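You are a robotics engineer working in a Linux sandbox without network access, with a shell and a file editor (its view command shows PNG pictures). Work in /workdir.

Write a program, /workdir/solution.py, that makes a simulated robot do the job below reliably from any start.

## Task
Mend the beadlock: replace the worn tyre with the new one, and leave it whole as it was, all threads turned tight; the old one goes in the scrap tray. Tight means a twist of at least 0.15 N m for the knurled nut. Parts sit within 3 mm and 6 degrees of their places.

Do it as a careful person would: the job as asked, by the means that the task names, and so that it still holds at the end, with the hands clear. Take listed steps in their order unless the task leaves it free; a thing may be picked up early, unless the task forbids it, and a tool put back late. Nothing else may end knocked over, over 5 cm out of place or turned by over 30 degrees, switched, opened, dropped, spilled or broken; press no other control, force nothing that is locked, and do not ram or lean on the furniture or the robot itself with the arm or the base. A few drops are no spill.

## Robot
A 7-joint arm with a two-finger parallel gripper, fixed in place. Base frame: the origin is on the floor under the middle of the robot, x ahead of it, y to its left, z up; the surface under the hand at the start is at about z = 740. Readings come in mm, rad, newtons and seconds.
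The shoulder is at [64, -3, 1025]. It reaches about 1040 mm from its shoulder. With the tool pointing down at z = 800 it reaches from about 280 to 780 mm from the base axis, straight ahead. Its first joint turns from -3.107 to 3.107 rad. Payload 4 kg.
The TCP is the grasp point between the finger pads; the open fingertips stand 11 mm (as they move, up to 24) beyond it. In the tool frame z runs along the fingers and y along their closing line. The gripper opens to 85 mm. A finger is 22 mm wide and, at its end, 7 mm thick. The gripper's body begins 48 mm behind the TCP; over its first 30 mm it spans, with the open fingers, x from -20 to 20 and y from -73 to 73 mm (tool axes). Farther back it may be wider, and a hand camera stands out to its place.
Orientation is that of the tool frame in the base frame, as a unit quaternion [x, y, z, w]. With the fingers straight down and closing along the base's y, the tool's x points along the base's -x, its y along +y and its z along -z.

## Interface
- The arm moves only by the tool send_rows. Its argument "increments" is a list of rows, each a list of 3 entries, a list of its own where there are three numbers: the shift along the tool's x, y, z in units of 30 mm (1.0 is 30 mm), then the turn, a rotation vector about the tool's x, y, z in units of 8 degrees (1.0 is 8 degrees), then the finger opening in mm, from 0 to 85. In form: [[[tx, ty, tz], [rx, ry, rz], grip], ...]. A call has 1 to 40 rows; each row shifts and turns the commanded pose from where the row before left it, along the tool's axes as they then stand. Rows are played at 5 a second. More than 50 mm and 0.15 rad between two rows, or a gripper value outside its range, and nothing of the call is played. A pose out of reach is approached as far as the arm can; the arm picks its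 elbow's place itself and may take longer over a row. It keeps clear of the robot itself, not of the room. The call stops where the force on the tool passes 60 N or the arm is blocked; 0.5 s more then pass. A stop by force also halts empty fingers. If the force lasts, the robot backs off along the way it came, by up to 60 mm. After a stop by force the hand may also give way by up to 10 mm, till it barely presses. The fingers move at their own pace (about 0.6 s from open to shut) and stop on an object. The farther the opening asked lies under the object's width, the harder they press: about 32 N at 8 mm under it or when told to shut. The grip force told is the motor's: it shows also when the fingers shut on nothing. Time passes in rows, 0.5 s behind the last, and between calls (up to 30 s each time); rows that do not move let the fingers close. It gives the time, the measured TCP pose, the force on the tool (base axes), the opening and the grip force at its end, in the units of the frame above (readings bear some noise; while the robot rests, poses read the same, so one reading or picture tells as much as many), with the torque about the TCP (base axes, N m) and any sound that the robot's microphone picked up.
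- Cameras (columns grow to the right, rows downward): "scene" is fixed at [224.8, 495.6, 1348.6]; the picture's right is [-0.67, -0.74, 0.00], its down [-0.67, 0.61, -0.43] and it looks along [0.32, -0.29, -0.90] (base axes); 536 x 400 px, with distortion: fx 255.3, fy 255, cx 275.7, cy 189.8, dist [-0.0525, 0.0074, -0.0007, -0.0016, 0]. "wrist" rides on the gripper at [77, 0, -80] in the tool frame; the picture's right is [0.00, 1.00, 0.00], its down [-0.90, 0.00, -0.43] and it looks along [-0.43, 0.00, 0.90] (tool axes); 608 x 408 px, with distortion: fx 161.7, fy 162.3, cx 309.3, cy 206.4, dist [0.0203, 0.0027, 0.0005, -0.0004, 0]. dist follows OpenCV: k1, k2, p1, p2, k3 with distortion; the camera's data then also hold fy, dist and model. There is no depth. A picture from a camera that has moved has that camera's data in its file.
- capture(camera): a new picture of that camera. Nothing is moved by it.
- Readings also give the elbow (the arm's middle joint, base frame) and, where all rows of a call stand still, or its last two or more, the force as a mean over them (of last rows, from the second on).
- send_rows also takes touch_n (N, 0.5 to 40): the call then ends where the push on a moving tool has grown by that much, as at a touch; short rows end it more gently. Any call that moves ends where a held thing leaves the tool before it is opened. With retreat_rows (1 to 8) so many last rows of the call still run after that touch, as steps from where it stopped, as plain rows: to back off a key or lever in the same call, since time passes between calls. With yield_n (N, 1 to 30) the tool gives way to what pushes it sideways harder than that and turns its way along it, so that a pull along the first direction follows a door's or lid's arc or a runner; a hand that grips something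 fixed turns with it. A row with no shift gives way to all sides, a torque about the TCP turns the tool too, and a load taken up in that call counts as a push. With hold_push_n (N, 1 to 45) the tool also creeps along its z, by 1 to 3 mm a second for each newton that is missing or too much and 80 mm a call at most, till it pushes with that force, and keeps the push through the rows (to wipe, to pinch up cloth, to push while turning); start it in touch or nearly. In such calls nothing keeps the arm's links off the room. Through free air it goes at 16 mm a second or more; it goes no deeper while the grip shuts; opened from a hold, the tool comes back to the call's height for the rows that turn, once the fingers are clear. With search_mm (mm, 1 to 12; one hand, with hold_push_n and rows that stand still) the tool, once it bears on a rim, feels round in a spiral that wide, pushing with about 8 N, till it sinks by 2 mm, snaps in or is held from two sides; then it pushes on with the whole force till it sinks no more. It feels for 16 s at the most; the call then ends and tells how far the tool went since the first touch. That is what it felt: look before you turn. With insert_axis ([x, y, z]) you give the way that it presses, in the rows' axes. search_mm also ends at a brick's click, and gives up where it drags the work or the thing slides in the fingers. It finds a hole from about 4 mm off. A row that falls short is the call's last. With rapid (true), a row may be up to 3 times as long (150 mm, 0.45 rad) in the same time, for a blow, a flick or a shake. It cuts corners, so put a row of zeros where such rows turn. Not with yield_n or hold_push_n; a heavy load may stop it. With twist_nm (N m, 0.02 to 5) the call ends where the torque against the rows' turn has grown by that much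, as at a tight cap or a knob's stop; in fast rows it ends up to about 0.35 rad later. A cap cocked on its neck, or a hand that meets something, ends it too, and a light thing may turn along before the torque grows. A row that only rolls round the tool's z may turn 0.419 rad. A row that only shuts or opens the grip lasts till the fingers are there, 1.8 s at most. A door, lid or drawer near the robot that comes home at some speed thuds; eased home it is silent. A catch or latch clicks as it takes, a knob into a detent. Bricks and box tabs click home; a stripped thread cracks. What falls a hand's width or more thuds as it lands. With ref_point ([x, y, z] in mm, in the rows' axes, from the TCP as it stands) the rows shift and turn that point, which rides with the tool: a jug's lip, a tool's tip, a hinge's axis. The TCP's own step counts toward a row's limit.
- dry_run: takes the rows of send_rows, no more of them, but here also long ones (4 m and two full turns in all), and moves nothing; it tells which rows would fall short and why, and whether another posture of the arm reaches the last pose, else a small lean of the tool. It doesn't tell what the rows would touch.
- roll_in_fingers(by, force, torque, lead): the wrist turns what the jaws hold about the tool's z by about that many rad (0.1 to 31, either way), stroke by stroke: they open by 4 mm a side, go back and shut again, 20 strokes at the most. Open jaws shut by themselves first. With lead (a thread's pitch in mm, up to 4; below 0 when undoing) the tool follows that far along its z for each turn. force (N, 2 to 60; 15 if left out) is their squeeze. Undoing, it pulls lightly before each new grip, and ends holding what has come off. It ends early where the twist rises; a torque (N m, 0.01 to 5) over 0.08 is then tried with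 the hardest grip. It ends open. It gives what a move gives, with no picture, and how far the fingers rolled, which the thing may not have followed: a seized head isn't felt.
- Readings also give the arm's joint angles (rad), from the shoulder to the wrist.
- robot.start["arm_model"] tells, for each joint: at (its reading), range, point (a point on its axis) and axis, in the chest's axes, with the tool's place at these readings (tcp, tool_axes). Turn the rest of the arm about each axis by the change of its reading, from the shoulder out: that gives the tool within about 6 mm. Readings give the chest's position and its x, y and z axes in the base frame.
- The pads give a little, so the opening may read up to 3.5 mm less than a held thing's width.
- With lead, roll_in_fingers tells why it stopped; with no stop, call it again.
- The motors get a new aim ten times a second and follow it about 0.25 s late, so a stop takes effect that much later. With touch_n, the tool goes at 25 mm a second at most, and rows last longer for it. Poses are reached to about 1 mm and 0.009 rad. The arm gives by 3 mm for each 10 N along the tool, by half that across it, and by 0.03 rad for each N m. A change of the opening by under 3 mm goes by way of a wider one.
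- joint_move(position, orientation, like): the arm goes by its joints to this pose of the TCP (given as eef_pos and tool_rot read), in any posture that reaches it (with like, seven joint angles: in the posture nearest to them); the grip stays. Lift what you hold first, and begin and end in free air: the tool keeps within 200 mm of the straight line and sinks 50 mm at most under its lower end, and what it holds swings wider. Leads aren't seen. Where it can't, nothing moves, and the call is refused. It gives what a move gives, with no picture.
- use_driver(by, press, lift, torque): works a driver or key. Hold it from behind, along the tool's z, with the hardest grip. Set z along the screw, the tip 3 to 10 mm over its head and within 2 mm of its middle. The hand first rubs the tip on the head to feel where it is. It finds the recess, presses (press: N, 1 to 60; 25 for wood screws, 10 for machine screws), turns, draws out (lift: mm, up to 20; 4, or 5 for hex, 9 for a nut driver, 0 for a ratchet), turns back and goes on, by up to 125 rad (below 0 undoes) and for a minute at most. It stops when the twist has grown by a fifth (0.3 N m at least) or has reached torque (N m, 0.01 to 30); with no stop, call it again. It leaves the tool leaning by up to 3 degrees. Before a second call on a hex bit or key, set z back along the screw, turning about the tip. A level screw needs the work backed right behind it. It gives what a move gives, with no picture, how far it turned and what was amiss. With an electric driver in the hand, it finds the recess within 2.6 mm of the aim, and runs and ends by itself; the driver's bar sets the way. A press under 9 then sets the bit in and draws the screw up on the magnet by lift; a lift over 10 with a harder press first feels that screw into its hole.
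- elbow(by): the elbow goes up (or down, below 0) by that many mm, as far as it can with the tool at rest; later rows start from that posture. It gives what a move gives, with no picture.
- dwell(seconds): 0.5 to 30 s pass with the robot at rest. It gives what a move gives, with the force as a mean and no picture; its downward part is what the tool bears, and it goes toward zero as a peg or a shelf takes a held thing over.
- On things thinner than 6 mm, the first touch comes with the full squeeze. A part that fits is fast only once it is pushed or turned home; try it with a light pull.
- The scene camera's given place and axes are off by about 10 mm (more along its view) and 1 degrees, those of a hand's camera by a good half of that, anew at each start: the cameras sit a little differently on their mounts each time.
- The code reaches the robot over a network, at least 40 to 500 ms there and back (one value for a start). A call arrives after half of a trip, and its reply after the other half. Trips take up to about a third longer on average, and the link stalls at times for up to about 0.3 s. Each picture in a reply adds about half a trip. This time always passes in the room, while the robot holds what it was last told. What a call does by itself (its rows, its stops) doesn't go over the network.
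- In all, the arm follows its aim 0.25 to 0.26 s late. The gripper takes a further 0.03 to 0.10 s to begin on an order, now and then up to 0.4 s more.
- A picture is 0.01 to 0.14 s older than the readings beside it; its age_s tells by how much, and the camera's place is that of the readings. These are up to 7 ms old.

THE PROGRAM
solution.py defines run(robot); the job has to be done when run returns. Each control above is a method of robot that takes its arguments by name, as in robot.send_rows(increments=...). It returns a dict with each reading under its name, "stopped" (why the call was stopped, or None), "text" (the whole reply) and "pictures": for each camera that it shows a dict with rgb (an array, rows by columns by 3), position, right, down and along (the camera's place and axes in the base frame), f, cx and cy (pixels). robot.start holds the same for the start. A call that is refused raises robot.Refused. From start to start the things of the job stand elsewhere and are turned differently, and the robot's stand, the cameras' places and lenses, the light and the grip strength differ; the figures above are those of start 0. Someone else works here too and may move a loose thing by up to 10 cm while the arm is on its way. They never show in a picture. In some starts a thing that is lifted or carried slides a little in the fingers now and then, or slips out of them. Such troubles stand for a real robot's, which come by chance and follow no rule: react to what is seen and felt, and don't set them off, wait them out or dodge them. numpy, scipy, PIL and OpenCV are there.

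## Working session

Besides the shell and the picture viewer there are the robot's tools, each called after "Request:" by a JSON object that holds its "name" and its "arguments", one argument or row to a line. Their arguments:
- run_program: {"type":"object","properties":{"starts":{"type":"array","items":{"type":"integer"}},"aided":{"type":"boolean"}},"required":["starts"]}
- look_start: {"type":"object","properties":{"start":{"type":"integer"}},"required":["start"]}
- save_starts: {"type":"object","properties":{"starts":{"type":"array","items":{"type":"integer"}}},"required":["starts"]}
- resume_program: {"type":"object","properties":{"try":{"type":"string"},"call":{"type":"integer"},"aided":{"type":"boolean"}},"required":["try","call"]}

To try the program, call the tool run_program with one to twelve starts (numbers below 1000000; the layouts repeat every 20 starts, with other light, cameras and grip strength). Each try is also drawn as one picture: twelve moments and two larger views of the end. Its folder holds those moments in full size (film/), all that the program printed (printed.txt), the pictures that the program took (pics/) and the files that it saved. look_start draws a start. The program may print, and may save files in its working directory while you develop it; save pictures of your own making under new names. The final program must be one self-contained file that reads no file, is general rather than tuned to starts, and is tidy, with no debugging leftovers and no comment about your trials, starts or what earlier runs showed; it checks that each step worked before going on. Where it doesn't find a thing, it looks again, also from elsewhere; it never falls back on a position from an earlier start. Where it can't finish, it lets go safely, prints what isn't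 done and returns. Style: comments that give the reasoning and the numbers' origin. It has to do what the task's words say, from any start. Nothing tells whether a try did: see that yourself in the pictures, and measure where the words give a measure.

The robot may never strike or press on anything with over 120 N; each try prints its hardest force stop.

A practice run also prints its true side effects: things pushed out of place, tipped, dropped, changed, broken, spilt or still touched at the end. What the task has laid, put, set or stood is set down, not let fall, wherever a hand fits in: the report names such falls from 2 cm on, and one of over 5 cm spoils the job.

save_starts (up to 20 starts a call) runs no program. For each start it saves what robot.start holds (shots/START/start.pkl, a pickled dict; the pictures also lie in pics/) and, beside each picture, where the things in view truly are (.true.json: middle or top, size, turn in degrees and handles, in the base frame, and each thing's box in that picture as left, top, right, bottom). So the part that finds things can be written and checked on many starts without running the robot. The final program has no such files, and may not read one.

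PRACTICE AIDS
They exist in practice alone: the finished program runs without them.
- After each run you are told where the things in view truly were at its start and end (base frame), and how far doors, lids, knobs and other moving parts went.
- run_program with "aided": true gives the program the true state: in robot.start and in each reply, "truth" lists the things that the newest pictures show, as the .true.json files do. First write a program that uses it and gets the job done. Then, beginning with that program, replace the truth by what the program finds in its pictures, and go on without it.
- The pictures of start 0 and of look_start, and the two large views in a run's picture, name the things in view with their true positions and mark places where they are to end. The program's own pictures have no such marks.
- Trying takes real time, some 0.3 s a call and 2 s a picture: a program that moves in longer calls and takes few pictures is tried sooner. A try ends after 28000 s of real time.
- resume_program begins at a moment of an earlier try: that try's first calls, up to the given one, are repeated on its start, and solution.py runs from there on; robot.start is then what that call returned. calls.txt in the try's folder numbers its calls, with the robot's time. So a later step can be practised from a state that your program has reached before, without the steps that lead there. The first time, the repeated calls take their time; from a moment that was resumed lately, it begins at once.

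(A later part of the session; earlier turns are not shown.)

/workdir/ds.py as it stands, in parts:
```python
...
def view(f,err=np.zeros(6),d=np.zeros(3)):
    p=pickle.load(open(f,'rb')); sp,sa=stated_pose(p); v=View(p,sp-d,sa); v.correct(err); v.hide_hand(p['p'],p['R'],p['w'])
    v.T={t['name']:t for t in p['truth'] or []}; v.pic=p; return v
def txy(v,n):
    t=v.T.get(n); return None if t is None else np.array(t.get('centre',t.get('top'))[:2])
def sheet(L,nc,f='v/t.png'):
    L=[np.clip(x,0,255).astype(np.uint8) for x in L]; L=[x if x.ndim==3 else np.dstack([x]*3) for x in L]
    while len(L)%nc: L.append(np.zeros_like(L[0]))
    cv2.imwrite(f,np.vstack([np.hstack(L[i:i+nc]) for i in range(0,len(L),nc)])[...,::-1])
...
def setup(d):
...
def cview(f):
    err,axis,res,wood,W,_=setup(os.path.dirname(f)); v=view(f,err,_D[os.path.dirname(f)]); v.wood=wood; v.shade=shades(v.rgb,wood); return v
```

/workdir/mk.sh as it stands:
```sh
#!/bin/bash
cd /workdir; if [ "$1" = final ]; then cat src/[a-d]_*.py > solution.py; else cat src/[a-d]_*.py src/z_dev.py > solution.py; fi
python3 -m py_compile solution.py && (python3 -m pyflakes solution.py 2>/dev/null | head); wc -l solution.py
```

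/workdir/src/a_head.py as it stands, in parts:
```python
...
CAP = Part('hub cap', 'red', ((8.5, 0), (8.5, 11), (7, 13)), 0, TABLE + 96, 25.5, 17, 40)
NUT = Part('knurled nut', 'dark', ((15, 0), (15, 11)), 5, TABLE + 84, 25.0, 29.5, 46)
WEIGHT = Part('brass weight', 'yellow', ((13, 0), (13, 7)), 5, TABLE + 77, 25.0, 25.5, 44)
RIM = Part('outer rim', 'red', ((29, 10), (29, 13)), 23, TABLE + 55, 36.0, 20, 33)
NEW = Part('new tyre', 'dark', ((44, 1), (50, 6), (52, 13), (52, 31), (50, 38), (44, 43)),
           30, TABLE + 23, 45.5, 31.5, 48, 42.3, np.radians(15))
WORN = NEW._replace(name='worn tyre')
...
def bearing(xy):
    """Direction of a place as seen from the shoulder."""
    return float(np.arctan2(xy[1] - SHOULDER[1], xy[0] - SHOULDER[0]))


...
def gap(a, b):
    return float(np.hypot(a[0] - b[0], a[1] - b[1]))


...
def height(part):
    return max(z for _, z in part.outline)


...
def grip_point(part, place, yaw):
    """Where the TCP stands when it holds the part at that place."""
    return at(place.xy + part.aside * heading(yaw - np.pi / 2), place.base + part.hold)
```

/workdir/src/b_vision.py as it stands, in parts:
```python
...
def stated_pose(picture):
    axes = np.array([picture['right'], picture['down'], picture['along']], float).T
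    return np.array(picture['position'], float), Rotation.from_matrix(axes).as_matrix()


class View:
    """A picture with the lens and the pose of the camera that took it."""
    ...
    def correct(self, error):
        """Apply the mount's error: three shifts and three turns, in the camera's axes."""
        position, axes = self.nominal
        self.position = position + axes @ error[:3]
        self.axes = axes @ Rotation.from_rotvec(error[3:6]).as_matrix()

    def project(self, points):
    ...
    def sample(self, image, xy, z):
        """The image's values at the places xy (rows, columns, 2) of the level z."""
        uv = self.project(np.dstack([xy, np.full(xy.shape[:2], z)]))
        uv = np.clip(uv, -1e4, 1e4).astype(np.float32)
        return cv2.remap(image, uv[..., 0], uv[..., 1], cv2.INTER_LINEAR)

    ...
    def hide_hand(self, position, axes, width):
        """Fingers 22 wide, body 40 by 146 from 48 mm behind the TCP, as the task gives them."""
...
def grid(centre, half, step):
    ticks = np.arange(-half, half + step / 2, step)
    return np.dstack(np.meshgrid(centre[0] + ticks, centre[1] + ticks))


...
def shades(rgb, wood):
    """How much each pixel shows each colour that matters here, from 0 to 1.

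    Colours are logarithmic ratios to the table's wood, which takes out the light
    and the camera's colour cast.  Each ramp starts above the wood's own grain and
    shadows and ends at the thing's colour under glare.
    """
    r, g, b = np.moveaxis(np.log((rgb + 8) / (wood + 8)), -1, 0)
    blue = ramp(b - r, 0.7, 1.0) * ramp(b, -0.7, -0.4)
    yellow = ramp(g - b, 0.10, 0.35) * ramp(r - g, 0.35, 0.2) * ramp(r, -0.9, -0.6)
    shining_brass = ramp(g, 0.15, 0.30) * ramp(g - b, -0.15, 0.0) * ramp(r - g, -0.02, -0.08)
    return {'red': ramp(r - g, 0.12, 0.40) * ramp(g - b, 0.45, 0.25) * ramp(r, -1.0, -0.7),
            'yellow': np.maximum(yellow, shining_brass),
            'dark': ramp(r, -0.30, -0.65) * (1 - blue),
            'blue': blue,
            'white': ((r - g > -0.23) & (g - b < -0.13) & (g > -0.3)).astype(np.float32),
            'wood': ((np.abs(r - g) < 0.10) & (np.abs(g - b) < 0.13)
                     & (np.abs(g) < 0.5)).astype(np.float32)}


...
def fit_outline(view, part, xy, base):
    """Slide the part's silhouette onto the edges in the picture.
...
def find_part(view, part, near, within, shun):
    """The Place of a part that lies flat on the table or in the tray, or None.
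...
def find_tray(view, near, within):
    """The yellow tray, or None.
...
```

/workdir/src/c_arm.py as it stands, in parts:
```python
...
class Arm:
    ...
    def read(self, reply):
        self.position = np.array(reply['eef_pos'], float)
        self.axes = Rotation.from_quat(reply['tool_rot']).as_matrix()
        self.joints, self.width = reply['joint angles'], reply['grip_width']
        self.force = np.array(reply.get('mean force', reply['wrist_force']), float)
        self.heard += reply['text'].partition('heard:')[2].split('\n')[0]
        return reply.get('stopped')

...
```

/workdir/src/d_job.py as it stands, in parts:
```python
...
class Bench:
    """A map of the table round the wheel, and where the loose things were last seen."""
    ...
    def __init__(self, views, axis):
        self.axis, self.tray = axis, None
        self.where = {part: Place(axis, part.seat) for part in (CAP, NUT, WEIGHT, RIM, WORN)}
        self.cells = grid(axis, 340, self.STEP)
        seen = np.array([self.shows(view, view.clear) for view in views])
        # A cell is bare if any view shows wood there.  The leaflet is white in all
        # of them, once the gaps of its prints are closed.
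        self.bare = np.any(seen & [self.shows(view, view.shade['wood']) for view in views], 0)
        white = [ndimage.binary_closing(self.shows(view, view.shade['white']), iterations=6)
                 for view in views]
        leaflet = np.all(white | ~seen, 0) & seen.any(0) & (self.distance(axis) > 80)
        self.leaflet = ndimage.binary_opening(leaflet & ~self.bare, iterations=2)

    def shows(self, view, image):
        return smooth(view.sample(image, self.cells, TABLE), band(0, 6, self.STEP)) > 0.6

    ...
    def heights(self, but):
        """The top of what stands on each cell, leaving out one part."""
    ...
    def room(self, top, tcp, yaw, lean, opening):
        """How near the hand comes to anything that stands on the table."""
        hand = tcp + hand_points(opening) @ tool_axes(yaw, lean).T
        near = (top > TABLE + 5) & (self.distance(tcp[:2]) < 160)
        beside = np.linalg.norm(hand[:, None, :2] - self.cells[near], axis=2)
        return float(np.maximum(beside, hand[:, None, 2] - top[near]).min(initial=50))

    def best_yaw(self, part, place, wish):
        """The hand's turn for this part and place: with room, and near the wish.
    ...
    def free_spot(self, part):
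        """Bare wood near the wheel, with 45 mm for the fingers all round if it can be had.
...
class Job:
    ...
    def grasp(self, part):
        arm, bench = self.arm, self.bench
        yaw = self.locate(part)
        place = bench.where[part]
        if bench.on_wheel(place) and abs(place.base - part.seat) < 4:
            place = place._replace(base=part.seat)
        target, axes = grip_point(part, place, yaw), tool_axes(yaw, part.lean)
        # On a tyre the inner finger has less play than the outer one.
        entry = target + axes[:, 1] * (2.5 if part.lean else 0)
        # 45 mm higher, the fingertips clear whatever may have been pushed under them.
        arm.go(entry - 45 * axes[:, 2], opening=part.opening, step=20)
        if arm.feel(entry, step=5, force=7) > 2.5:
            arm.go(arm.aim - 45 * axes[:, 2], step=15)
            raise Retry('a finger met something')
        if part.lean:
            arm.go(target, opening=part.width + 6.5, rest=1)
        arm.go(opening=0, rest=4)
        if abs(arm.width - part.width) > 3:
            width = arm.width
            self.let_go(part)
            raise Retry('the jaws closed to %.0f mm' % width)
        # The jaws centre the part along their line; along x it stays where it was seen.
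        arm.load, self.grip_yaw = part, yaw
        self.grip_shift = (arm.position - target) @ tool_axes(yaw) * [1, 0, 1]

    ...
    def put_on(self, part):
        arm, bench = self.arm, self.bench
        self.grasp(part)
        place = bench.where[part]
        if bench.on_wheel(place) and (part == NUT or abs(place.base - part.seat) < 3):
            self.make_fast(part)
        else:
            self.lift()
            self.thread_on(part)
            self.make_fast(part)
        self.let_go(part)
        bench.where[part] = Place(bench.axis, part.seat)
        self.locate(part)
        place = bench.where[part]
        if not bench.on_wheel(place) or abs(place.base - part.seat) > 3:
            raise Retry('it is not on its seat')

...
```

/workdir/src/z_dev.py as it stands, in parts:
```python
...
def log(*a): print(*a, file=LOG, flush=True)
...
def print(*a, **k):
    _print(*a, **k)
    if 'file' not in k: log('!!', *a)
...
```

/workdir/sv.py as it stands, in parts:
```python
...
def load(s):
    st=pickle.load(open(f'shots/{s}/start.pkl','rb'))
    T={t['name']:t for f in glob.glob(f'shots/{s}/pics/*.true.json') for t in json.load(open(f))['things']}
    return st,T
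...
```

View /workdir/v/t.png

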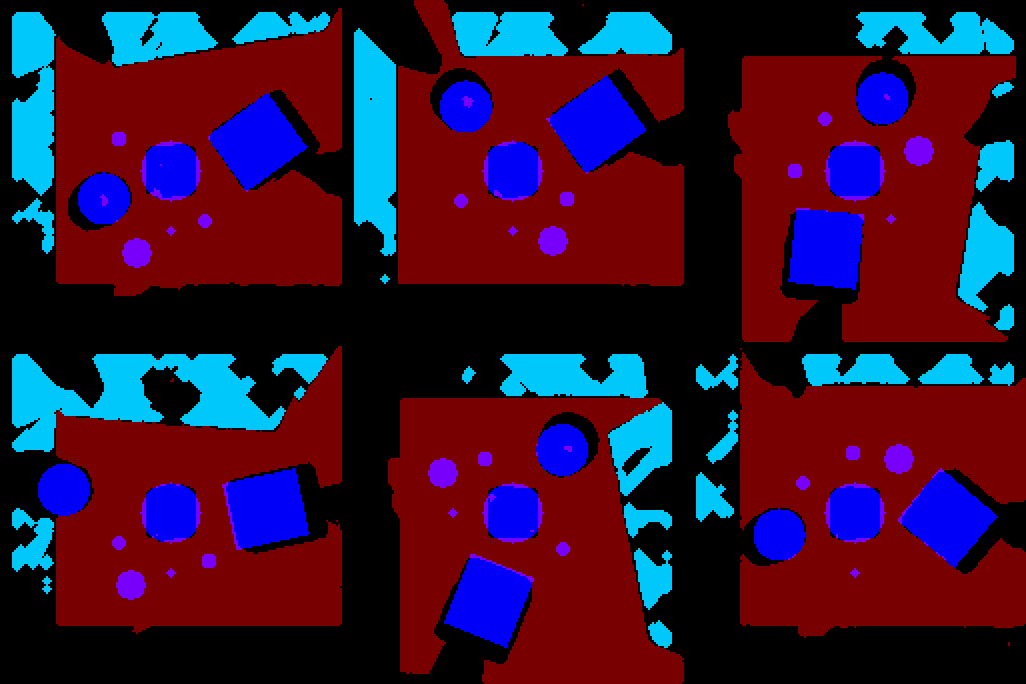

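```bash
cd /workdir; cat > /tmp/a.py <<'EOF'
exec(open('ds.py').read())
import itertools
for d in sorted(glob.glob('runs/018_*')+glob.glob('runs/014_*')):
    fs=sorted(glob.glob(d+'/p*cal*')) or [d+'/%s.pkl'%n for n in('survey','c0','c1','c3','c4')]
    try: V=[cview(f) for f in fs]
    except Exception as e: print(d,repr(e)[:60]); continue
    W=setup(d)[1]; R=np.eye(2) if W[1]>0 else np.array([[0,1],[-1,0]])
    Wl=R.T@W
    out=[]
    for name,c in (('leaf',W+R@[50,310]),('mat',R@np.array([0,Wl[1]+30]))):
        g=grid(c,55,3); px=np.vstack([v.sample(v.rgb,g,740)[v.sample(v.clear,g,740)>.99] for v in V])
        l=np.log((px+8)/(V[0].wood+8)); l=l[l[:,1]>np.percentile(l[:,1],50)]
        rg,gb=l[:,0]-l[:,1],l[:,1]-l[:,2]
        out.append('%s rg %.2f gb %.2f g %.2f ratio %s'%(name,np.median(rg),np.median(gb),np.median(l[:,1]),np.percentile(rg/np.minimum(gb,-.01),[10,50,90])))
    print(d[5:],V[0].wood.round(),*out)
EOF
python3 /tmp/a.py
```

```text
014_start1 [168. 136. 102.] leaf rg -0.12 gb -0.19 g 0.19 ratio [0.6  0.63 0.66] mat rg -0.22 gb -0.19 g 0.18 ratio [1.13 1.18 1.23]
014_start12 [174. 152. 116.] leaf rg -0.12 gb -0.19 g 0.18 ratio [0.59 0.62 0.65] mat rg -0.22 gb -0.19 g 0.18 ratio [1.12 1.18 1.23]
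014_start15 [167. 145.  97.] leaf rg -0.12 gb -0.26 g 0.25 ratio [0.46 0.48 0.5 ] mat rg -0.22 gb -0.26 g 0.11 ratio [0.09 0.84 0.9 ]
014_start17 [159. 145. 116.] leaf rg -0.12 gb -0.18 g 0.33 ratio [0.63 0.66 0.7 ] mat rg -0.22 gb -0.18 g 0.16 ratio [1.19 1.25 1.32]
014_start18 [171. 154. 124.] leaf rg -0.12 gb -0.18 g 0.24 ratio [0.63 0.66 0.69] mat rg -0.22 gb -0.19 g 0.20 ratio [1.15 1.2  1.26]
014_start19 [218. 185. 142.] leaf rg -0.11 gb -0.17 g 0.18 ratio [0.64 0.66 0.68] mat rg -0.21 gb -0.17 g 0.13 ratio [0.59 1.25 1.37]
014_start2 [150. 136. 107.] leaf rg -0.11 gb -0.17 g 0.27 ratio [0.59 0.63 0.66] mat rg -0.22 gb -0.18 g 0.16 ratio [0.16 1.18 1.26]
014_start3 [188. 170. 123.] leaf rg -0.13 gb -0.23 g 0.31 ratio [0.5  0.54 0.56] mat rg -0.23 gb -0.22 g 0.15 ratio [0.98 1.04 1.12]
014_start5 [196. 177. 136.] leaf rg -0.11 gb -0.20 g 0.35 ratio [0.41 0.57 0.65] mat rg -0.22 gb -0.19 g 0.18 ratio [1.11 1.17 1.22]
014_start6 [164. 138. 103.] leaf rg -0.13 gb -0.21 g 0.26 ratio [0.6  0.62 0.65] mat rg -0.23 gb -0.20 g 0.22 ratio [1.08 1.13 1.19]
018_start0 [176. 160. 129.] leaf rg -0.11 gb -0.17 g 0.28 ratio [0.61 0.64 0.67] mat rg -0.23 gb -0.19 g 0.16 ratio [1.14 1.2  1.25]
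018_start13 [156. 136. 106.] leaf rg -0.12 gb -0.20 g 0.25 ratio [0.58 0.61 0.64] mat rg -0.23 gb -0.20 g 0.18 ratio [1.08 1.12 1.18]
018_start2 [152. 138. 109.] leaf rg -0.11 gb -0.18 g 0.35 ratio [0.61 0.64 0.67] mat rg -0.22 gb -0.18 g 0.09 ratio [-0.03  1.18  1.29]
018_start3 [191. 173. 125.] leaf rg -0.12 gb -0.22 g 0.28 ratio [0.51 0.55 0.57] mat rg -0.23 gb -0.22 g 0.18 ratio [0.99 1.04 1.09]
018_start7 [141. 124.  99.] leaf rg -0.12 gb -0.19 g 0.31 ratio [0.63 0.67 0.71] mat rg -0.22 gb -0.18 g 0.15 ratio [1.17 1.24 1.31]
018_start8 [177. 148. 114.] leaf rg -0.12 gb -0.19 g 0.24 ratio [0.57 0.62 0.64] mat rg -0.23 gb -0.19 g 0.13 ratio [1.16 1.21 1.28]
```

```bash
cd /workdir; python3 - <<'EOF'
p='src/b_vision.py'; s=open(p).read()
s=s.replace("((r - g > -0.23) & (g - b < -0.13) & (g > -0.3))","((r - g > -0.17) & (g - b < -0.11) & (g > -0.3))")
open(p,'w').write(s)
p='src/d_job.py'; s=open(p).read()
a=s.index("        # A cell is bare"); b=s.index("    def shows(")
s=s[:a]+'''        # A cell is bare if any view shows wood there.  The leaflet is the hull of a
        # large white patch, which takes in its prints.
        self.bare = np.any(seen & [self.shows(view, view.shade['wood']) for view in views], 0)
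        white = np.sum(seen & [self.shows(view, view.shade['white']) for view in views], 0)
        white = (white > 0.4 * seen.sum(0)) & ~self.bare
        patches, count = ndimage.label(ndimage.binary_dilation(white, iterations=3))
        leaflet = np.zeros(white.shape, np.uint8)
        for k in range(1, count + 1):
            points = np.argwhere(white & (patches == k))[:, ::-1]
            if len(points) * self.STEP ** 2 > 60 ** 2:
                cv2.fillConvexPoly(leaflet, cv2.convexHull(points.astype(np.int32)), 1)
        self.leaflet = (leaflet > 0) & ~self.bare

'''+s[b:]
open(p,'w').write(s)
EOF
cat > /tmp/a.py <<'EOF'
exec(open('ds.py').read())
for f in ('src/c_arm.py','src/d_job.py'): exec(open(f).read())
L=[]
for d in sorted(glob.glob('runs/018_*')+glob.glob('runs/014_*')):
    fs=sorted(glob.glob(d+'/p*cal*')) or [d+'/%s.pkl'%n for n in('survey','c0','c1','c3','c4')]
    V=[cview(f) for f in fs]; W=setup(d)[1]
    b=Bench(V,W); b.tray=next(filter(None,(find_tray(v,W,320) for v in V)),None); n=next(filter(None,(find_part(v,NEW,W,320,[(W,92)]) for v in V)),None)
    if n: b.where[NEW]=n
    print(d[5:],b.tray and round(gap(b.tray.xy,txy(V[0],'scrap tray')),1),n and round(gap(n.xy,txy(V[0],'new tyre')),1),end=' ')
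    for p in (CAP,NUT,WEIGHT,RIM): b.where[p]=b.free_spot(p)
    if n: pl=n; y=b.best_yaw(NEW,pl,bearing(pl.xy)-np.pi/2); print('T',round(y-bearing(pl.xy),2),round(b.room(b.heights(NEW),grip_point(NEW,pl,y),y,NEW.lean,54)),end=' | ')
    im=np.dstack([b.bare*120,b.leaflet*200,(b.heights(None)>740)*250]); L.append(cv2.resize(im[::-1].astype(np.uint8),None,fx=1.3,fy=1.3,interpolation=0))
sheet(L,6)
EOF
python3 /tmp/a.py
```

```text
014_start1 12.4 0.7 T -1.57 49 | 014_start12 5.7 0.8 T -1.8 26 | 014_start15 1.4 0.8 T -1.57 24 | 014_start17 2.6 0.7 T -1.57 28 | 014_start18 5.4 0.6 T -1.95 29 | 014_start19 1.7 0.8 T -1.57 50 | 014_start2 7.0 0.4 T -1.57 27 | 014_start3 2.2 1.0 T -1.57 36 | 014_start5 1.8 0.9 T -1.57 38 | 014_start6 6.7 0.2 T -1.95 30 | 018_start0 1.2 0.7 T -1.57 50 | 018_start13 3.9 0.4 T -1.57 50 | 018_start2 0.2 0.7 T -1.57 28 | 018_start3 1.6 0.4 T -1.57 36 | 018_start7 7.1 2.7 T -1.57 50 | 018_start8 5.6 1.1 T -1.57 28 | 
```

View /workdir/v/t.png

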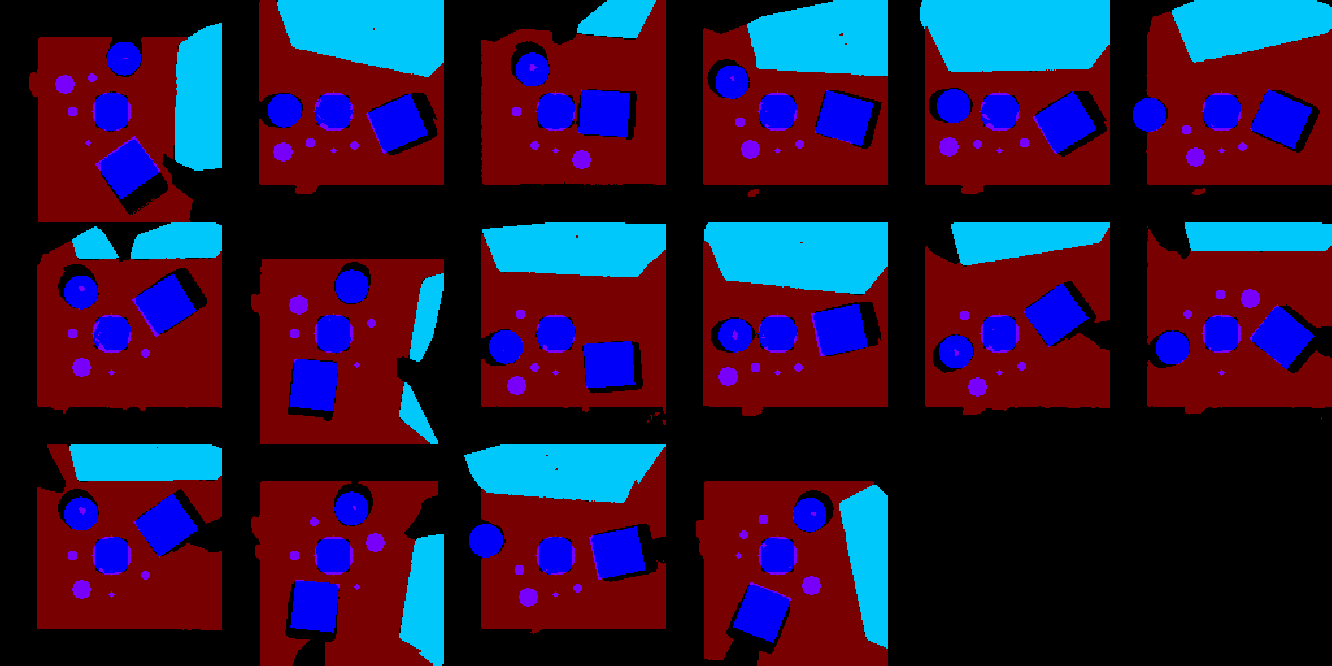

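```bash
cd /workdir; sed -i 's/abs(place.base - part.seat) > 3:/abs(place.base - part.seat) > 5:/; s/abs(place.base - part.seat) < 4:/abs(place.base - part.seat) < 5:/; s/abs(place.base - part.seat) < 3)/abs(place.base - part.seat) < 5)/' src/d_job.py; ./mk.sh
```

```text
1119 solution.py
```

Request:
{"name": "run_program", "arguments": {
  "starts": [2,3,7,8],
  "aided": true
}}

```text
start 2: the program ran to its end; ended at 811 s after 245 calls; force stops 0; side effects: none; picture: runs/026_start2/film.png
truly, at the start (base frame, mm): new tyre middle [136.0, 694.0, 762.0], turned -175.0 degrees; outer rim middle [230.0, 567.0, 806.0], turned 0.0 degrees; knurled nut middle [230.0, 567.0, 830.0], turned 0.0 degrees; hub cap middle [230.0, 567.0, 842.0], turned 0.0 degrees; worn tyre middle [230.0, 567.0, 785.0], turned 0.0 degrees; scrap tray top [398.0, 659.0, 744.0], turned 34.0 degrees
truly, at the end (base frame, mm): inner rim middle [230.0, 567.0, 772.0], turned -4.0 degrees; new tyre middle [230.0, 568.0, 785.0], turned 176.0 degrees; outer rim middle [230.0, 567.0, 806.0], turned 0.0 degrees; brass hub weight middle [231.0, 567.0, 820.0], turned -1.0 degrees; knurled nut middle [230.0, 567.0, 829.0], turned 59.0 degrees; hub cap middle [238.0, 575.0, 843.0], turned 58.0 degrees; worn tyre middle [400.0, 660.0, 766.0], turned 1.0 degrees; scrap tray top [398.0, 659.0, 744.0], turned 34.0 degrees; scrap tray middle [398.0, 659.0, 753.0], turned 34.0 degrees; leaflet middle [336.0, 889.0, 873.0], turned 1.0 degrees; green jerry can middle [594.0, 617.0, 764.0], turned -7.0 degrees
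hub cap: it slipped out of the fingers; trying again
Stopped: the hub cap was not found.  Not done: put on the hub cap.

start 3: the program ran to its end; ended at 863 s after 335 calls; force stops 0; side effects: none; picture: runs/026_start3/film.png
truly, at the start (base frame, mm): inner rim middle [417.0, -330.0, 772.0], turned -90.0 degrees; new tyre middle [472.0, -186.0, 762.0], turned -95.0 degrees; outer rim middle [417.0, -330.0, 806.0], turned -90.0 degrees; brass hub weight middle [417.0, -330.0, 820.0], turned -90.0 degrees; knurled nut middle [417.0, -330.0, 830.0], turned -90.0 degrees; hub cap middle [417.0, -330.0, 842.0], turned -90.0 degrees; worn tyre middle [417.0, -330.0, 785.0], turned -90.0 degrees; scrap tray top [359.0, -487.0, 744.0], turned -96.0 degrees; red fuse middle [509.0, 179.0, 756.0], turned -90.0 degrees; narrow terminal plug middle [565.0, 183.0, 758.0], turned -90.0 degrees; relay middle [619.0, 187.0, 761.0], turned -90.0 degrees; fuse holder middle [567.0, 217.0, 747.0], turned -90.0 degrees; blue fuse middle [509.0, 255.0, 756.0], turned -90.0 degrees; wide terminal plug middle [565.0, 243.0, 758.0], turned -90.0 degrees; radio module middle [619.0, 245.0, 754.0], turned -90.0 degrees
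truly, at the end (base frame, mm): inner rim middle [417.0, -330.0, 772.0], turned -90.0 degrees; new tyre middle [472.0, -186.0, 762.0], turned -95.0 degrees; outer rim middle [417.0, -330.0, 806.0], turned -90.0 degrees; brass hub weight middle [417.0, -330.0, 820.0], turned -90.0 degrees; knurled nut middle [297.0, -330.0, 745.0], turned 80.0 degrees; hub cap middle [489.0, -426.0, 746.0], turned 15.0 degrees; worn tyre middle [417.0, -330.0, 785.0], turned -90.0 degrees; scrap tray top [359.0, -487.0, 744.0], turned -96.0 degrees; scrap tray middle [359.0, -487.0, 753.0], turned -96.0 degrees; leaflet middle [745.0, -390.0, 873.0], turned -100.0 degrees
brass weight: it could not be measured; trying again
brass weight: it could not be measured; trying again
brass weight: it could not be measured; trying again
brass weight: it could not be measured; trying again
brass weight: it could not be measured; trying again
brass weight: it could not be measured; trying again
brass weight: it could not be measured; trying again
Stopped: the brass weight failed time and again.  Not done: take off the brass weight, take off the outer rim, put the worn tyre in the scrap tray, put on the new tyre, put on the outer rim, put on the brass weight, put on the knurled nut, put on the hub cap.

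start 7: the program ran to its end; ended at 735 s after 211 calls; force stops 0; side effects: none; picture: runs/026_start7/film.png
truly, at the start (base frame, mm): inner rim middle [330.0, 567.0, 772.0], turned 0.0 degrees; new tyre middle [119.0, 613.0, 762.0], turned 69.0 degrees; outer rim middle [330.0, 567.0, 806.0], turned 0.0 degrees; knurled nut middle [330.0, 567.0, 830.0], turned 0.0 degrees; hub cap middle [330.0, 567.0, 842.0], turned 0.0 degrees; worn tyre middle [330.0, 567.0, 785.0], turned 0.0 degrees; scrap tray top [527.0, 577.0, 744.0], turned 13.0 degrees
truly, at the end (base frame, mm): inner rim middle [330.0, 567.0, 772.0], turned 1.0 degrees; new tyre middle [330.0, 567.0, 785.0], turned 50.0 degrees; outer rim middle [331.0, 567.0, 806.0], turned 0.0 degrees; knurled nut middle [330.0, 567.0, 829.0], turned 47.0 degrees; hub cap middle [330.0, 567.0, 842.0], turned -1.0 degrees; worn tyre middle [527.0, 577.0, 766.0], turned -13.0 degrees; scrap tray top [527.0, 577.0, 744.0], turned 13.0 degrees; scrap tray middle [527.0, 577.0, 753.0], turned 13.0 degrees; leaflet middle [336.0, 837.0, 873.0], turned -4.0 degrees; green jerry can middle [694.0, 617.0, 764.0], turned -7.0 degrees; thumb nut middle [707.0, 547.0, 748.0], turned 0.0 degrees
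The new tyre is on, the wheel is whole and tight, the worn tyre is in the tray.

start 8: the program ran to its end; ended at 742 s after 210 calls; force stops 0; side effects: none; picture: runs/026_start8/film.png
truly, at the start (base frame, mm): inner rim middle [417.0, -380.0, 772.0], turned -90.0 degrees; new tyre middle [516.0, -255.0, 762.0], turned 3.0 degrees; outer rim middle [417.0, -380.0, 806.0], turned -90.0 degrees; knurled nut middle [417.0, -380.0, 830.0], turned -90.0 degrees; hub cap middle [417.0, -380.0, 842.0], turned -90.0 degrees; worn tyre middle [417.0, -380.0, 785.0], turned -90.0 degrees; scrap tray top [366.0, -559.0, 744.0], turned -113.0 degrees
truly, at the end (base frame, mm): inner rim middle [417.0, -380.0, 772.0], turned -91.0 degrees; new tyre middle [418.0, -380.0, 785.0], turned -15.0 degrees; outer rim middle [418.0, -380.0, 806.0], turned -90.0 degrees; knurled nut middle [417.0, -380.0, 829.0], turned -28.0 degrees; hub cap middle [417.0, -380.0, 842.0], turned -90.0 degrees; worn tyre middle [365.0, -561.0, 766.0], turned -116.0 degrees; scrap tray top [366.0, -559.0, 744.0], turned -113.0 degrees; scrap tray middle [366.0, -559.0, 753.0], turned -113.0 degrees; leaflet middle [738.0, -410.0, 873.0], turned -79.0 degrees; green jerry can middle [467.0, -744.0, 764.0], turned -97.0 degrees; thumb nut middle [397.0, -757.0, 748.0], turned -90.0 degrees
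The new tyre is on, the wheel is whole and tight, the worn tyre is in the tray.
```

```bash
cd /workdir; grep -h HELD runs/026*/log.txt | cut -c1-120; echo; grep -A22 ">> put_on hub" runs/026_start2/log.txt | head -40 | cut -c1-230; grep -A12 -m1 ">> take_off brass" runs/026_start3/log.txt | cut -c1-200; grep -h "level_on" runs/026*/log.txt | awk '{print $2,$3,$NF}' | sort | uniq -c | awk '{printf "%s %s %s x%s; ",$2,$3,$4,$1}'
```

```text
     HELD hub cap true [-0.1 -0.3] dz -0.1 tilt 0 seen [0. 0.] 0.00 0.00
     HELD knurled nut true [-0.4 -0.4] dz -0.6 tilt 1 seen [-0.7  0.5] 0.65 -1.16
     HELD brass weight true [-0.1  0. ] dz 0.2 tilt 0 seen [-0.6  0.3] 0.68 -0.71
     HELD outer rim true [ 0.1 -0.4] dz -0.2 tilt 0 seen [0.1 0.6] 0.68 -0.52
     HELD worn tyre true [-0.4 -0.8] dz 2.5 tilt 5 seen [-2.  -2.8] 0.73 -0.30
     HELD new tyre true [-1.  -1.4] dz 1.9 tilt 4 seen [-3.7 -3. ] 0.76 2.27
     HELD outer rim true [-0.2  0.2] dz 0.1 tilt 0 seen [0.2 0.7] 0.70 -0.59
     HELD brass weight true [0.1 0.2] dz -0.4 tilt 0 seen [-0.6  0.7] 0.57 -0.50
     HELD knurled nut true [-0.4 -0.2] dz -0.2 tilt 0 seen [-1.   0.9] 0.62 -0.66
     HELD hub cap true [1.7 0.9] dz 2.9 tilt 88 seen [-1.8 -0.2] 0.60 -0.45
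     HELD hub cap true [-0.5 -0.5] dz 0.8 tilt 0 seen [0. 0.] 0.00 0.00
     HELD knurled nut true [-0.4 -0. ] dz -1.4 tilt 1 seen [0.4 0.3] 0.68 -1.38
     HELD hub cap true [-0.5 -0.5] dz 0.7 tilt 0 seen [0. 0.] 0.00 0.00
     HELD knurled nut true [-0.7  0. ] dz -1.7 tilt 1 seen [ 0.1 -0.3] 0.65 -0.99
     HELD brass weight true [-0.3 -0. ] dz 0.4 tilt 1 seen [-0.6 -0.3] 0.68 -0.36
     HELD outer rim true [-0.4 -0.4] dz -0.3 tilt 0 seen [ 0.4 -0.5] 0.85 -0.69
     HELD worn tyre true [-0.1  0.7] dz 0.8 tilt 1 seen [-1.7 -1.7] 0.81 -0.07
     HELD new tyre true [0.2 0.3] dz 0.7 tilt 1 seen [-2.7 -1.9] 0.69 2.56
     HELD outer rim true [-0.   0.3] dz 0.1 tilt 0 seen [ 0.1 -0.1] 0.78 -0.27
     HELD brass weight true [-0.2 -0.1] dz -3.8 tilt 1 seen [ 3.  -0.4] 0.65 -0.82
     HELD knurled nut true [-0.2  0.6] dz -0.2 tilt 0 seen [-0.3  0.1] 0.65 -0.45
     HELD hub cap true [ 0.8 -0.2] dz 0.4 tilt 0 seen [0. 0.] 0.00 0.00
     HELD hub cap true [-0.1 -0.2] dz -0.5 tilt 0 seen [0. 0.] 0.00 0.00
     HELD knurled nut true [ 0.9 -0.3] dz -1.8 tilt 1 seen [ 0.7 -0.7] 0.68 -1.19
     HELD brass weight true [ 0.2 -0.1] dz 0.0 tilt 0 seen [-0.  -0.5] 0.65 -0.62
     HELD outer rim true [-0.8  0.2] dz 0.3 tilt 0 seen [-0.3  0.1] 0.72 -0.58
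     HELD worn tyre true [-0.3 -0.6] dz 2.4 tilt 4 seen [-2.4 -1.9] 0.70 -0.53
     HELD new tyre true [-0.1  0.5] dz 2.3 tilt 2 seen [-3.2 -2.8] 0.75 2.48
     HELD outer rim true [-0.5  0.1] dz 0.5 tilt 0 seen [-0.2  0.1] 0.65 -0.27
     HELD brass weight true [0.6 0.1] dz -0.4 tilt 0 seen [-0.5  0.1] 0.57 -1.12
     HELD knurled nut true [-0.   0.3] dz -0.1 tilt 1 seen [-1.  -0.2] 0.68 -0.73
     HELD hub cap true [1.  0.1] dz -0.2 tilt 0 seen [0. 0.] 0.00 0.00

>> put_on hub cap
     best_yaw hub cap (230.4,446.7;740.0) -0.35 = -0.88 
196 t707 send 7r g60  -> 230.7 446.8 905.5 y-0.88 F 0.1 -0.5 -0.2 w60.1 
197 PIC new[230,568,785] y176 t0 rim[230,567,806] y0 t0 nut[230,567,829] y59 t0 cap[229,447,746] y-34 t0 worn[400,660,766] y1 t0 tray[398,659,753] y34 t0
     find_part hub cap [230.4 446.7] 160 = (229.1,447.9;740.0) 
198 t709 send 5r g40  -> 229.0 447.6 809.7 y-0.88 F -0.7 -0.1 -0.1 w40.4 
199 t711 send 9r g40 touch_n=7 -> 229.2 447.4 764.9 y-0.88 F -0.2 0.7 0.0 w40.4 
200 t713 send 4r g0  -> 229.1 447.5 765.0 y-0.88 F -0.2 0.3 0.2 w16.8 
201 t715 send 6r g0 touch_n=15 -> 230.0 447.4 792.0 y-0.88 F -0.1 -0.1 -0.6 w16.8 
202 t716 send 4r g0  -> 229.1 447.3 906.0 y-0.89 F -0.2 -0.8 0.2 w16.8 
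203 t718 send 7r g0  -> 231.0 559.8 906.7 y-0.31 F -0.2 0.1 1.7 w0.1 heard: thud / stopped in row 7: the held thing left the tool
!! hub cap: it slipped out of the fingers; trying again
204 t720 send 3r g40  -> 231.0 559.6 906.4 y-0.31 F -0.0 -0.1 0.0 w39.9 
>> put_on hub cap
     best_yaw hub cap (230.4,566.7;836.0) -0.28 = -0.28 
205 t721 join  -> 231.0 559.6 906.4 y-0.31 F 0.6 0.7 -0.2 w39.9 
206 t722 send 3r g60  -> 231.3 566.3 904.6 y-0.28 F -0.2 -0.2 0.4 w60.1 
207 PIC inn[230,567,772] y-4 t0 new[230,568,785] y176 t0 rim[230,567,806] y0 t0 nut[230,567,829] y59 t0 cap[184,417,748] y33 t85 worn[400,660,766] y1 t0 tray[398,659,753] y34 t0
     level_on_spindle hub cap [230.4 566.7] = None 
     find_part hub cap [230.4 566.7] 160 = None 
208 t724 send 5r g85  -> 155.9 583.6 903.7 y-0.21 F -0.2 0.5 -0.3 w84.8 
209 PIC inn[230,567,772] y-4 t0 new[230,568,785] y176 t0 rim[230,567,806] y0 t0 nut[230,567,829] y59 t0 cap[184,417,748] y33 t85 worn[400,660,766] y1 t0 tray[398,659,753] y34 t0
     find_part hub cap [230.4 566.7] 160 = (182.8,415.6;740.0) 
     best_yaw hub cap (182.8,415.6;740.0) -0.28 = -0.28 
210 t727 send 8r g60  -> 183.7 415.1 904.3 y-0.28 F 0.0 -0.5 -0.1 w60.0 
211 PIC inn[230,567,772] y-4 t0 new[230,568,785] y176 t0 rim[230,567,806] y0 t0 wgt[231,566,820] y-1 t0 nut[230,567,829] y59 t0 cap[184,417,748] y33 t85 worn[400,660,766] y1 t0 tray[398,659,753] y34 t0
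     find_part hub cap [182.8 415.6] 160 = (182.5,418.8;740.0) 
212 t729 send 5r g40  -> 182.5 418.0 810.9 y-0.28 F 0.4 -0.2 0.7 w40.0 
213 t732 send 9r g40 touch_n=7 -> 182.8 418.7 765.4 y-0.28 F 0.6 -0.3 -0.8 w40.0 
214 t733 send 4r g0  -> 182.8 418.5 765.2 y-0.28 F 0.1 -0.1 -0.0 w19.6 
215 t735 send 6r g0 touch_n=15 -> 182.1 418.1 791.1 y-0.28 F 0.8 0.7 0.5 w19.6 
216 t737 send 4r g0  -> 182.0 419.4 905.7 y-0.28 F 0.2 1.4 -0.3 w19.6 
217 t739 send 8r g0  -> 229.5 566.4 901.8 y0.32 F 0.2 0.3 -0.1 w19.6 
218 PIC inn[230,567,772] y-4 t0 new[230,568,785] y176 t0 rim[230,567,806] y0 t0 nut[230,567,829] y59 t0 cap[231,566,886] y67 t88 worn[400,660,766] y1 t0 tray[398,659,753] y34 t0
     HELD hub cap true [1.7 0.9] dz 2.9 tilt 88 seen [-1.8 -0.2] 0.60 -0.45
219 t741 send 3r g0  -> 230.1 566.1 874.6 y0.32 F 0.4 -0.3 -0.1 w19.6 
>> take_off brass weight
     best_yaw brass weight (416.7,-330.2;817.0) -2.32 = -2.32 
55 t295 send 6r g60  -> 417.0 -329.8 905.3 y-2.31 F 0.2 -0.1 0.1 w60.1 
56 PIC inn[417,-330,772] y-90 t0 new[472,-186,762] y-95 t0 rim[417,-330,806] y-90 t0 wgt[417,-330,820] y-90 t0 nut[297,-330,745] y80 t0 cap[489,-426,746] y15 t0 worn[417,-330,785] y-90 t0 tray[359,-48
     level_on_spindle brass weight [ 416.7 -330.2] = None 
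     find_part brass weight [ 416.7 -330.2] 160 = None 
57 t297 send 5r g85  -> 465.5 -270.2 904.7 y-2.25 F 0.4 0.2 -0.5 w84.8 
58 PIC inn[417,-330,772] y-90 t0 new[472,-186,762] y-95 t0 rim[417,-330,806] y-90 t0 wgt[417,-330,820] y-90 t0 nut[297,-330,745] y80 t0 cap[489,-426,746] y15 t0 worn[417,-330,785] y-90 t0 tray[359,-48
     find_part brass weight [ 416.7 -330.2] 160 = None 
59 t303 send 24r g85  -> 360.6 -382.6 905.1 y0.75 F -0.7 -0.1 0.3 w84.8 
60 PIC inn[417,-330,772] y-90 t0 new[472,-186,762] y-95 t0 rim[417,-330,806] y-90 t0 wgt[417,-330,820] y-90 t0 nut[297,-330,745] y80 t0 cap[489,-426,746] y15 t0 worn[417,-330,785] y-90 t0 tray[359,-48
     find_part brass weight [ 416.7 -330.2] 160 = None 
61 t309 send 24r g85  -> 384.4 -194.9 905.1 y-2.24 F 0.4 -0.3 0.0 w84.8 
brass weight 817.21 x1; brass weight 817.37 x1; brass weight 817.50 x1; brass weight 817.63 x1; brass weight 817.82 x1; brass weight 817.86 x1; brass weight 817.90 x1; brass weight 817.92 x1; brass weight 817.94 x1; brass weight 818.08 x1; brass weight 818.11 x1; brass weight 818.16 x1; brass weight 818.17 x2; brass weight 818.18 x1; brass weight 818.19 x2; brass weight 818.21 x1; brass weight 818.24 x1; brass weight 818.25 x2; brass weight 818.30 x2; brass weight 818.32 x1; brass weight 818.33 x1; brass weight 818.35 x1; brass weight 818.36 x1; brass weight 818.40 x1; brass weight 818.41 x1; brass weight 818.42 x1; brass weight 818.43 x2; brass weight 818.44 x1; brass weight 818.45 x1; brass weight 818.47 x2; brass weight 818.48 x1; brass weight 818.50 x1; brass weight 818.57 x1; brass weight 818.76 x1; brass weight 818.77 x1; brass weight None x35; hub cap 837.83 x1; hub cap 838.18 x1; hub cap 838.37 x1; hub cap 838.41 x2; hub cap 839.19 x1; hub cap None x8; knurled nut 823.84 x1; knurled nut 824.01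 x1; knurled nut 824.23 x1; knurled nut 824.39 x1; knurled nut 824.55 x1; knurled nut 824.71 x1; knurled nut 825.30 x1; new tyre 766.38 x1; new tyre 766.53 x1; new tyre 766.91 x1; outer rim 795.14 x1; outer rim 795.73 x1; outer rim 796.05 x2; outer rim 796.15 x1; outer rim 796.27 x1; worn tyre 763.10 x1; worn tyre 764.11 x1; worn tyre 764.62 x1; 
```

```bash
cd /workdir; cat > dv.py <<'EOF'
import pickle,glob,numpy as np,cv2,os,sys
for f in sorted(glob.glob('/workdir/src/[a-d]_*.py')): exec(open(f).read())
np.set_printoptions(precision=2,suppress=True,linewidth=170)
PARTS={p.name:p for p in (CAP,NUT,WEIGHT,RIM,NEW,WORN)}; TN={CAP:'hub cap',NUT:'knurled nut',WEIGHT:'brass hub weight',RIM:'outer rim',NEW:'new tyre',WORN:'worn tyre'}
def pv(d,n=None):
    f=d if n is None else 'runs/%s/p%03d.pkl'%(d,n)
    p=pickle.load(open(f,'rb'))
    if p['wood'] is None: return None
    sp,sa=stated_pose(p); v=View(p,sp-p['offset'],sa); v.correct(p['error']); v.hide_hand(p['p'],p['R'],p['w']); v.tool=p['p'],p['R']
    v.shade=shades(v.rgb,p['wood']); v.wood=p['wood']; v.T={t['name']:t for t in p['truth'] if 'centre' in t}; v.pic=p
    v.axis=pickle.load(open(os.path.dirname(f)+'/bench.pk','rb'))['axis']; return v
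def tc(v,part):
    t=v.T.get(TN[part]); return None if t is None else np.array(t['centre'],float)
def crop(v,p,half=32,sc=6,im=None):
    u=v.project(p); im=v.rgb if im is None else im
    return cv2.resize(cv2.getRectSubPix(im.astype(np.float32),(2*half,2*half),(float(u[0]),float(u[1]))),None,fx=sc,fy=sc,interpolation=cv2.INTER_CUBIC)
def sheet(L,nc,f='v/t.png'):
    L=[np.clip(x,0,255).astype(np.uint8) for x in L]; L=[x if x.ndim==3 else np.dstack([x]*3) for x in L]
    while len(L)%nc: L.append(np.zeros_like(L[0]))
    cv2.imwrite(f,np.vstack([np.hstack(L[i:i+nc]) for i in range(0,len(L),nc)])[...,::-1])
EOF
cat > /tmp/a.py <<'EOF'
from dv import *
L=[];M=[]
for d,n,p in (('026_start3',56,WEIGHT),('026_start2',207,CAP),('026_start2',211,CAP),('026_start2',197,CAP),('026_start2',218,CAP)):
    v=pv(d,n); c=tc(v,p); L.append(crop(v,c,24,6)); M.append(crop(v,c,24,6,v.shade[p.colour]*255)); print(fit_outline(v,p,c[:2],c[2]-height(p)/2), np.log((crop(v,c+[8,0,3],1,1)[0,0]+8)/(v.wood+8)),crop(v,c+[8,0,3],1,1)[0,0],v.wood)
sheet(L+M,5)
EOF
PYTHONPATH=. python3 /tmp/a.py; grep -v "^ \|PIC" runs/026_start7/log.txt | grep -A1 ">>" | grep -o "^>>.*\| t[0-9]* " | tr '\n' ' '
```

```text
>> take_off hub cap  t20  >> take_off knurled nut  t47  >> take_off brass weight  t287  >> take_off outer rim  t314  >> scrap worn tyre  t340  >> put_on new tyre  t388  >> put_on outer rim  t419  >> put_on brass weight  t449  >> put_on knurled nut  t476  >> put_on hub cap  t709  Traceback (most recent call last):
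  File "/tmp/a.py", line 1, in <module>
    from dv import *
  File "/workdir/dv.py", line 1, in <module>
    import pickle,glob,numpy as np,cv2,os,sys
ModuleNotFoundError: No module named 'cv2'
```

View /workdir/v/t.png

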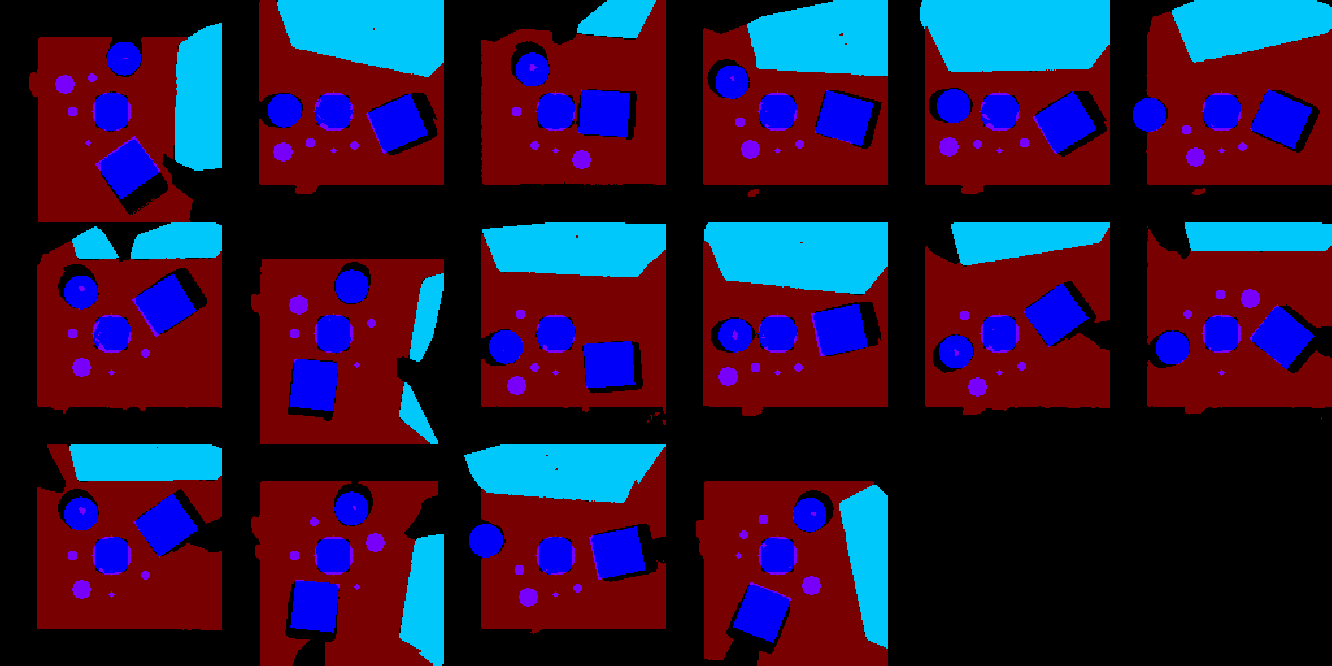

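```bash
cd /workdir; cp /tmp/a.py a.py; python3 a.py
```

```text
Fit(xy=array([ 416.94, -329.56]), share=0.8333333333333334, swell=-1.629313505582324) [ 0.02 -0.07 -0.66] [194.47 160.5   61.3 ] [190.91 172.91 125.44]
Fit(xy=array([182.66, 416.79]), share=0.95, swell=-1.5418070442356566) [-0.3  -0.65 -0.63] [109.36  67.34  53.44] [151.1  136.59 107.62]
Fit(xy=array([182.97, 418.64]), share=0.9333333333333333, swell=-0.330719674527831) [-0.45 -0.96 -0.96] [93.81 47.52 36.24] [151.1  136.59 107.62]
Fit(xy=array([228.95, 447.98]), share=1.0, swell=-0.022806805874305475) [-0.32 -0.7  -0.68] [107.21  64.    50.73] [151.1  136.59 107.62]
Fit(xy=array([229.58, 566.5 ]), share=0.6, swell=-0.7881249953037051) [-0.77 -1.62 -1.65] [65.81 20.58 14.21] [151.1  136.59 107.62]
```

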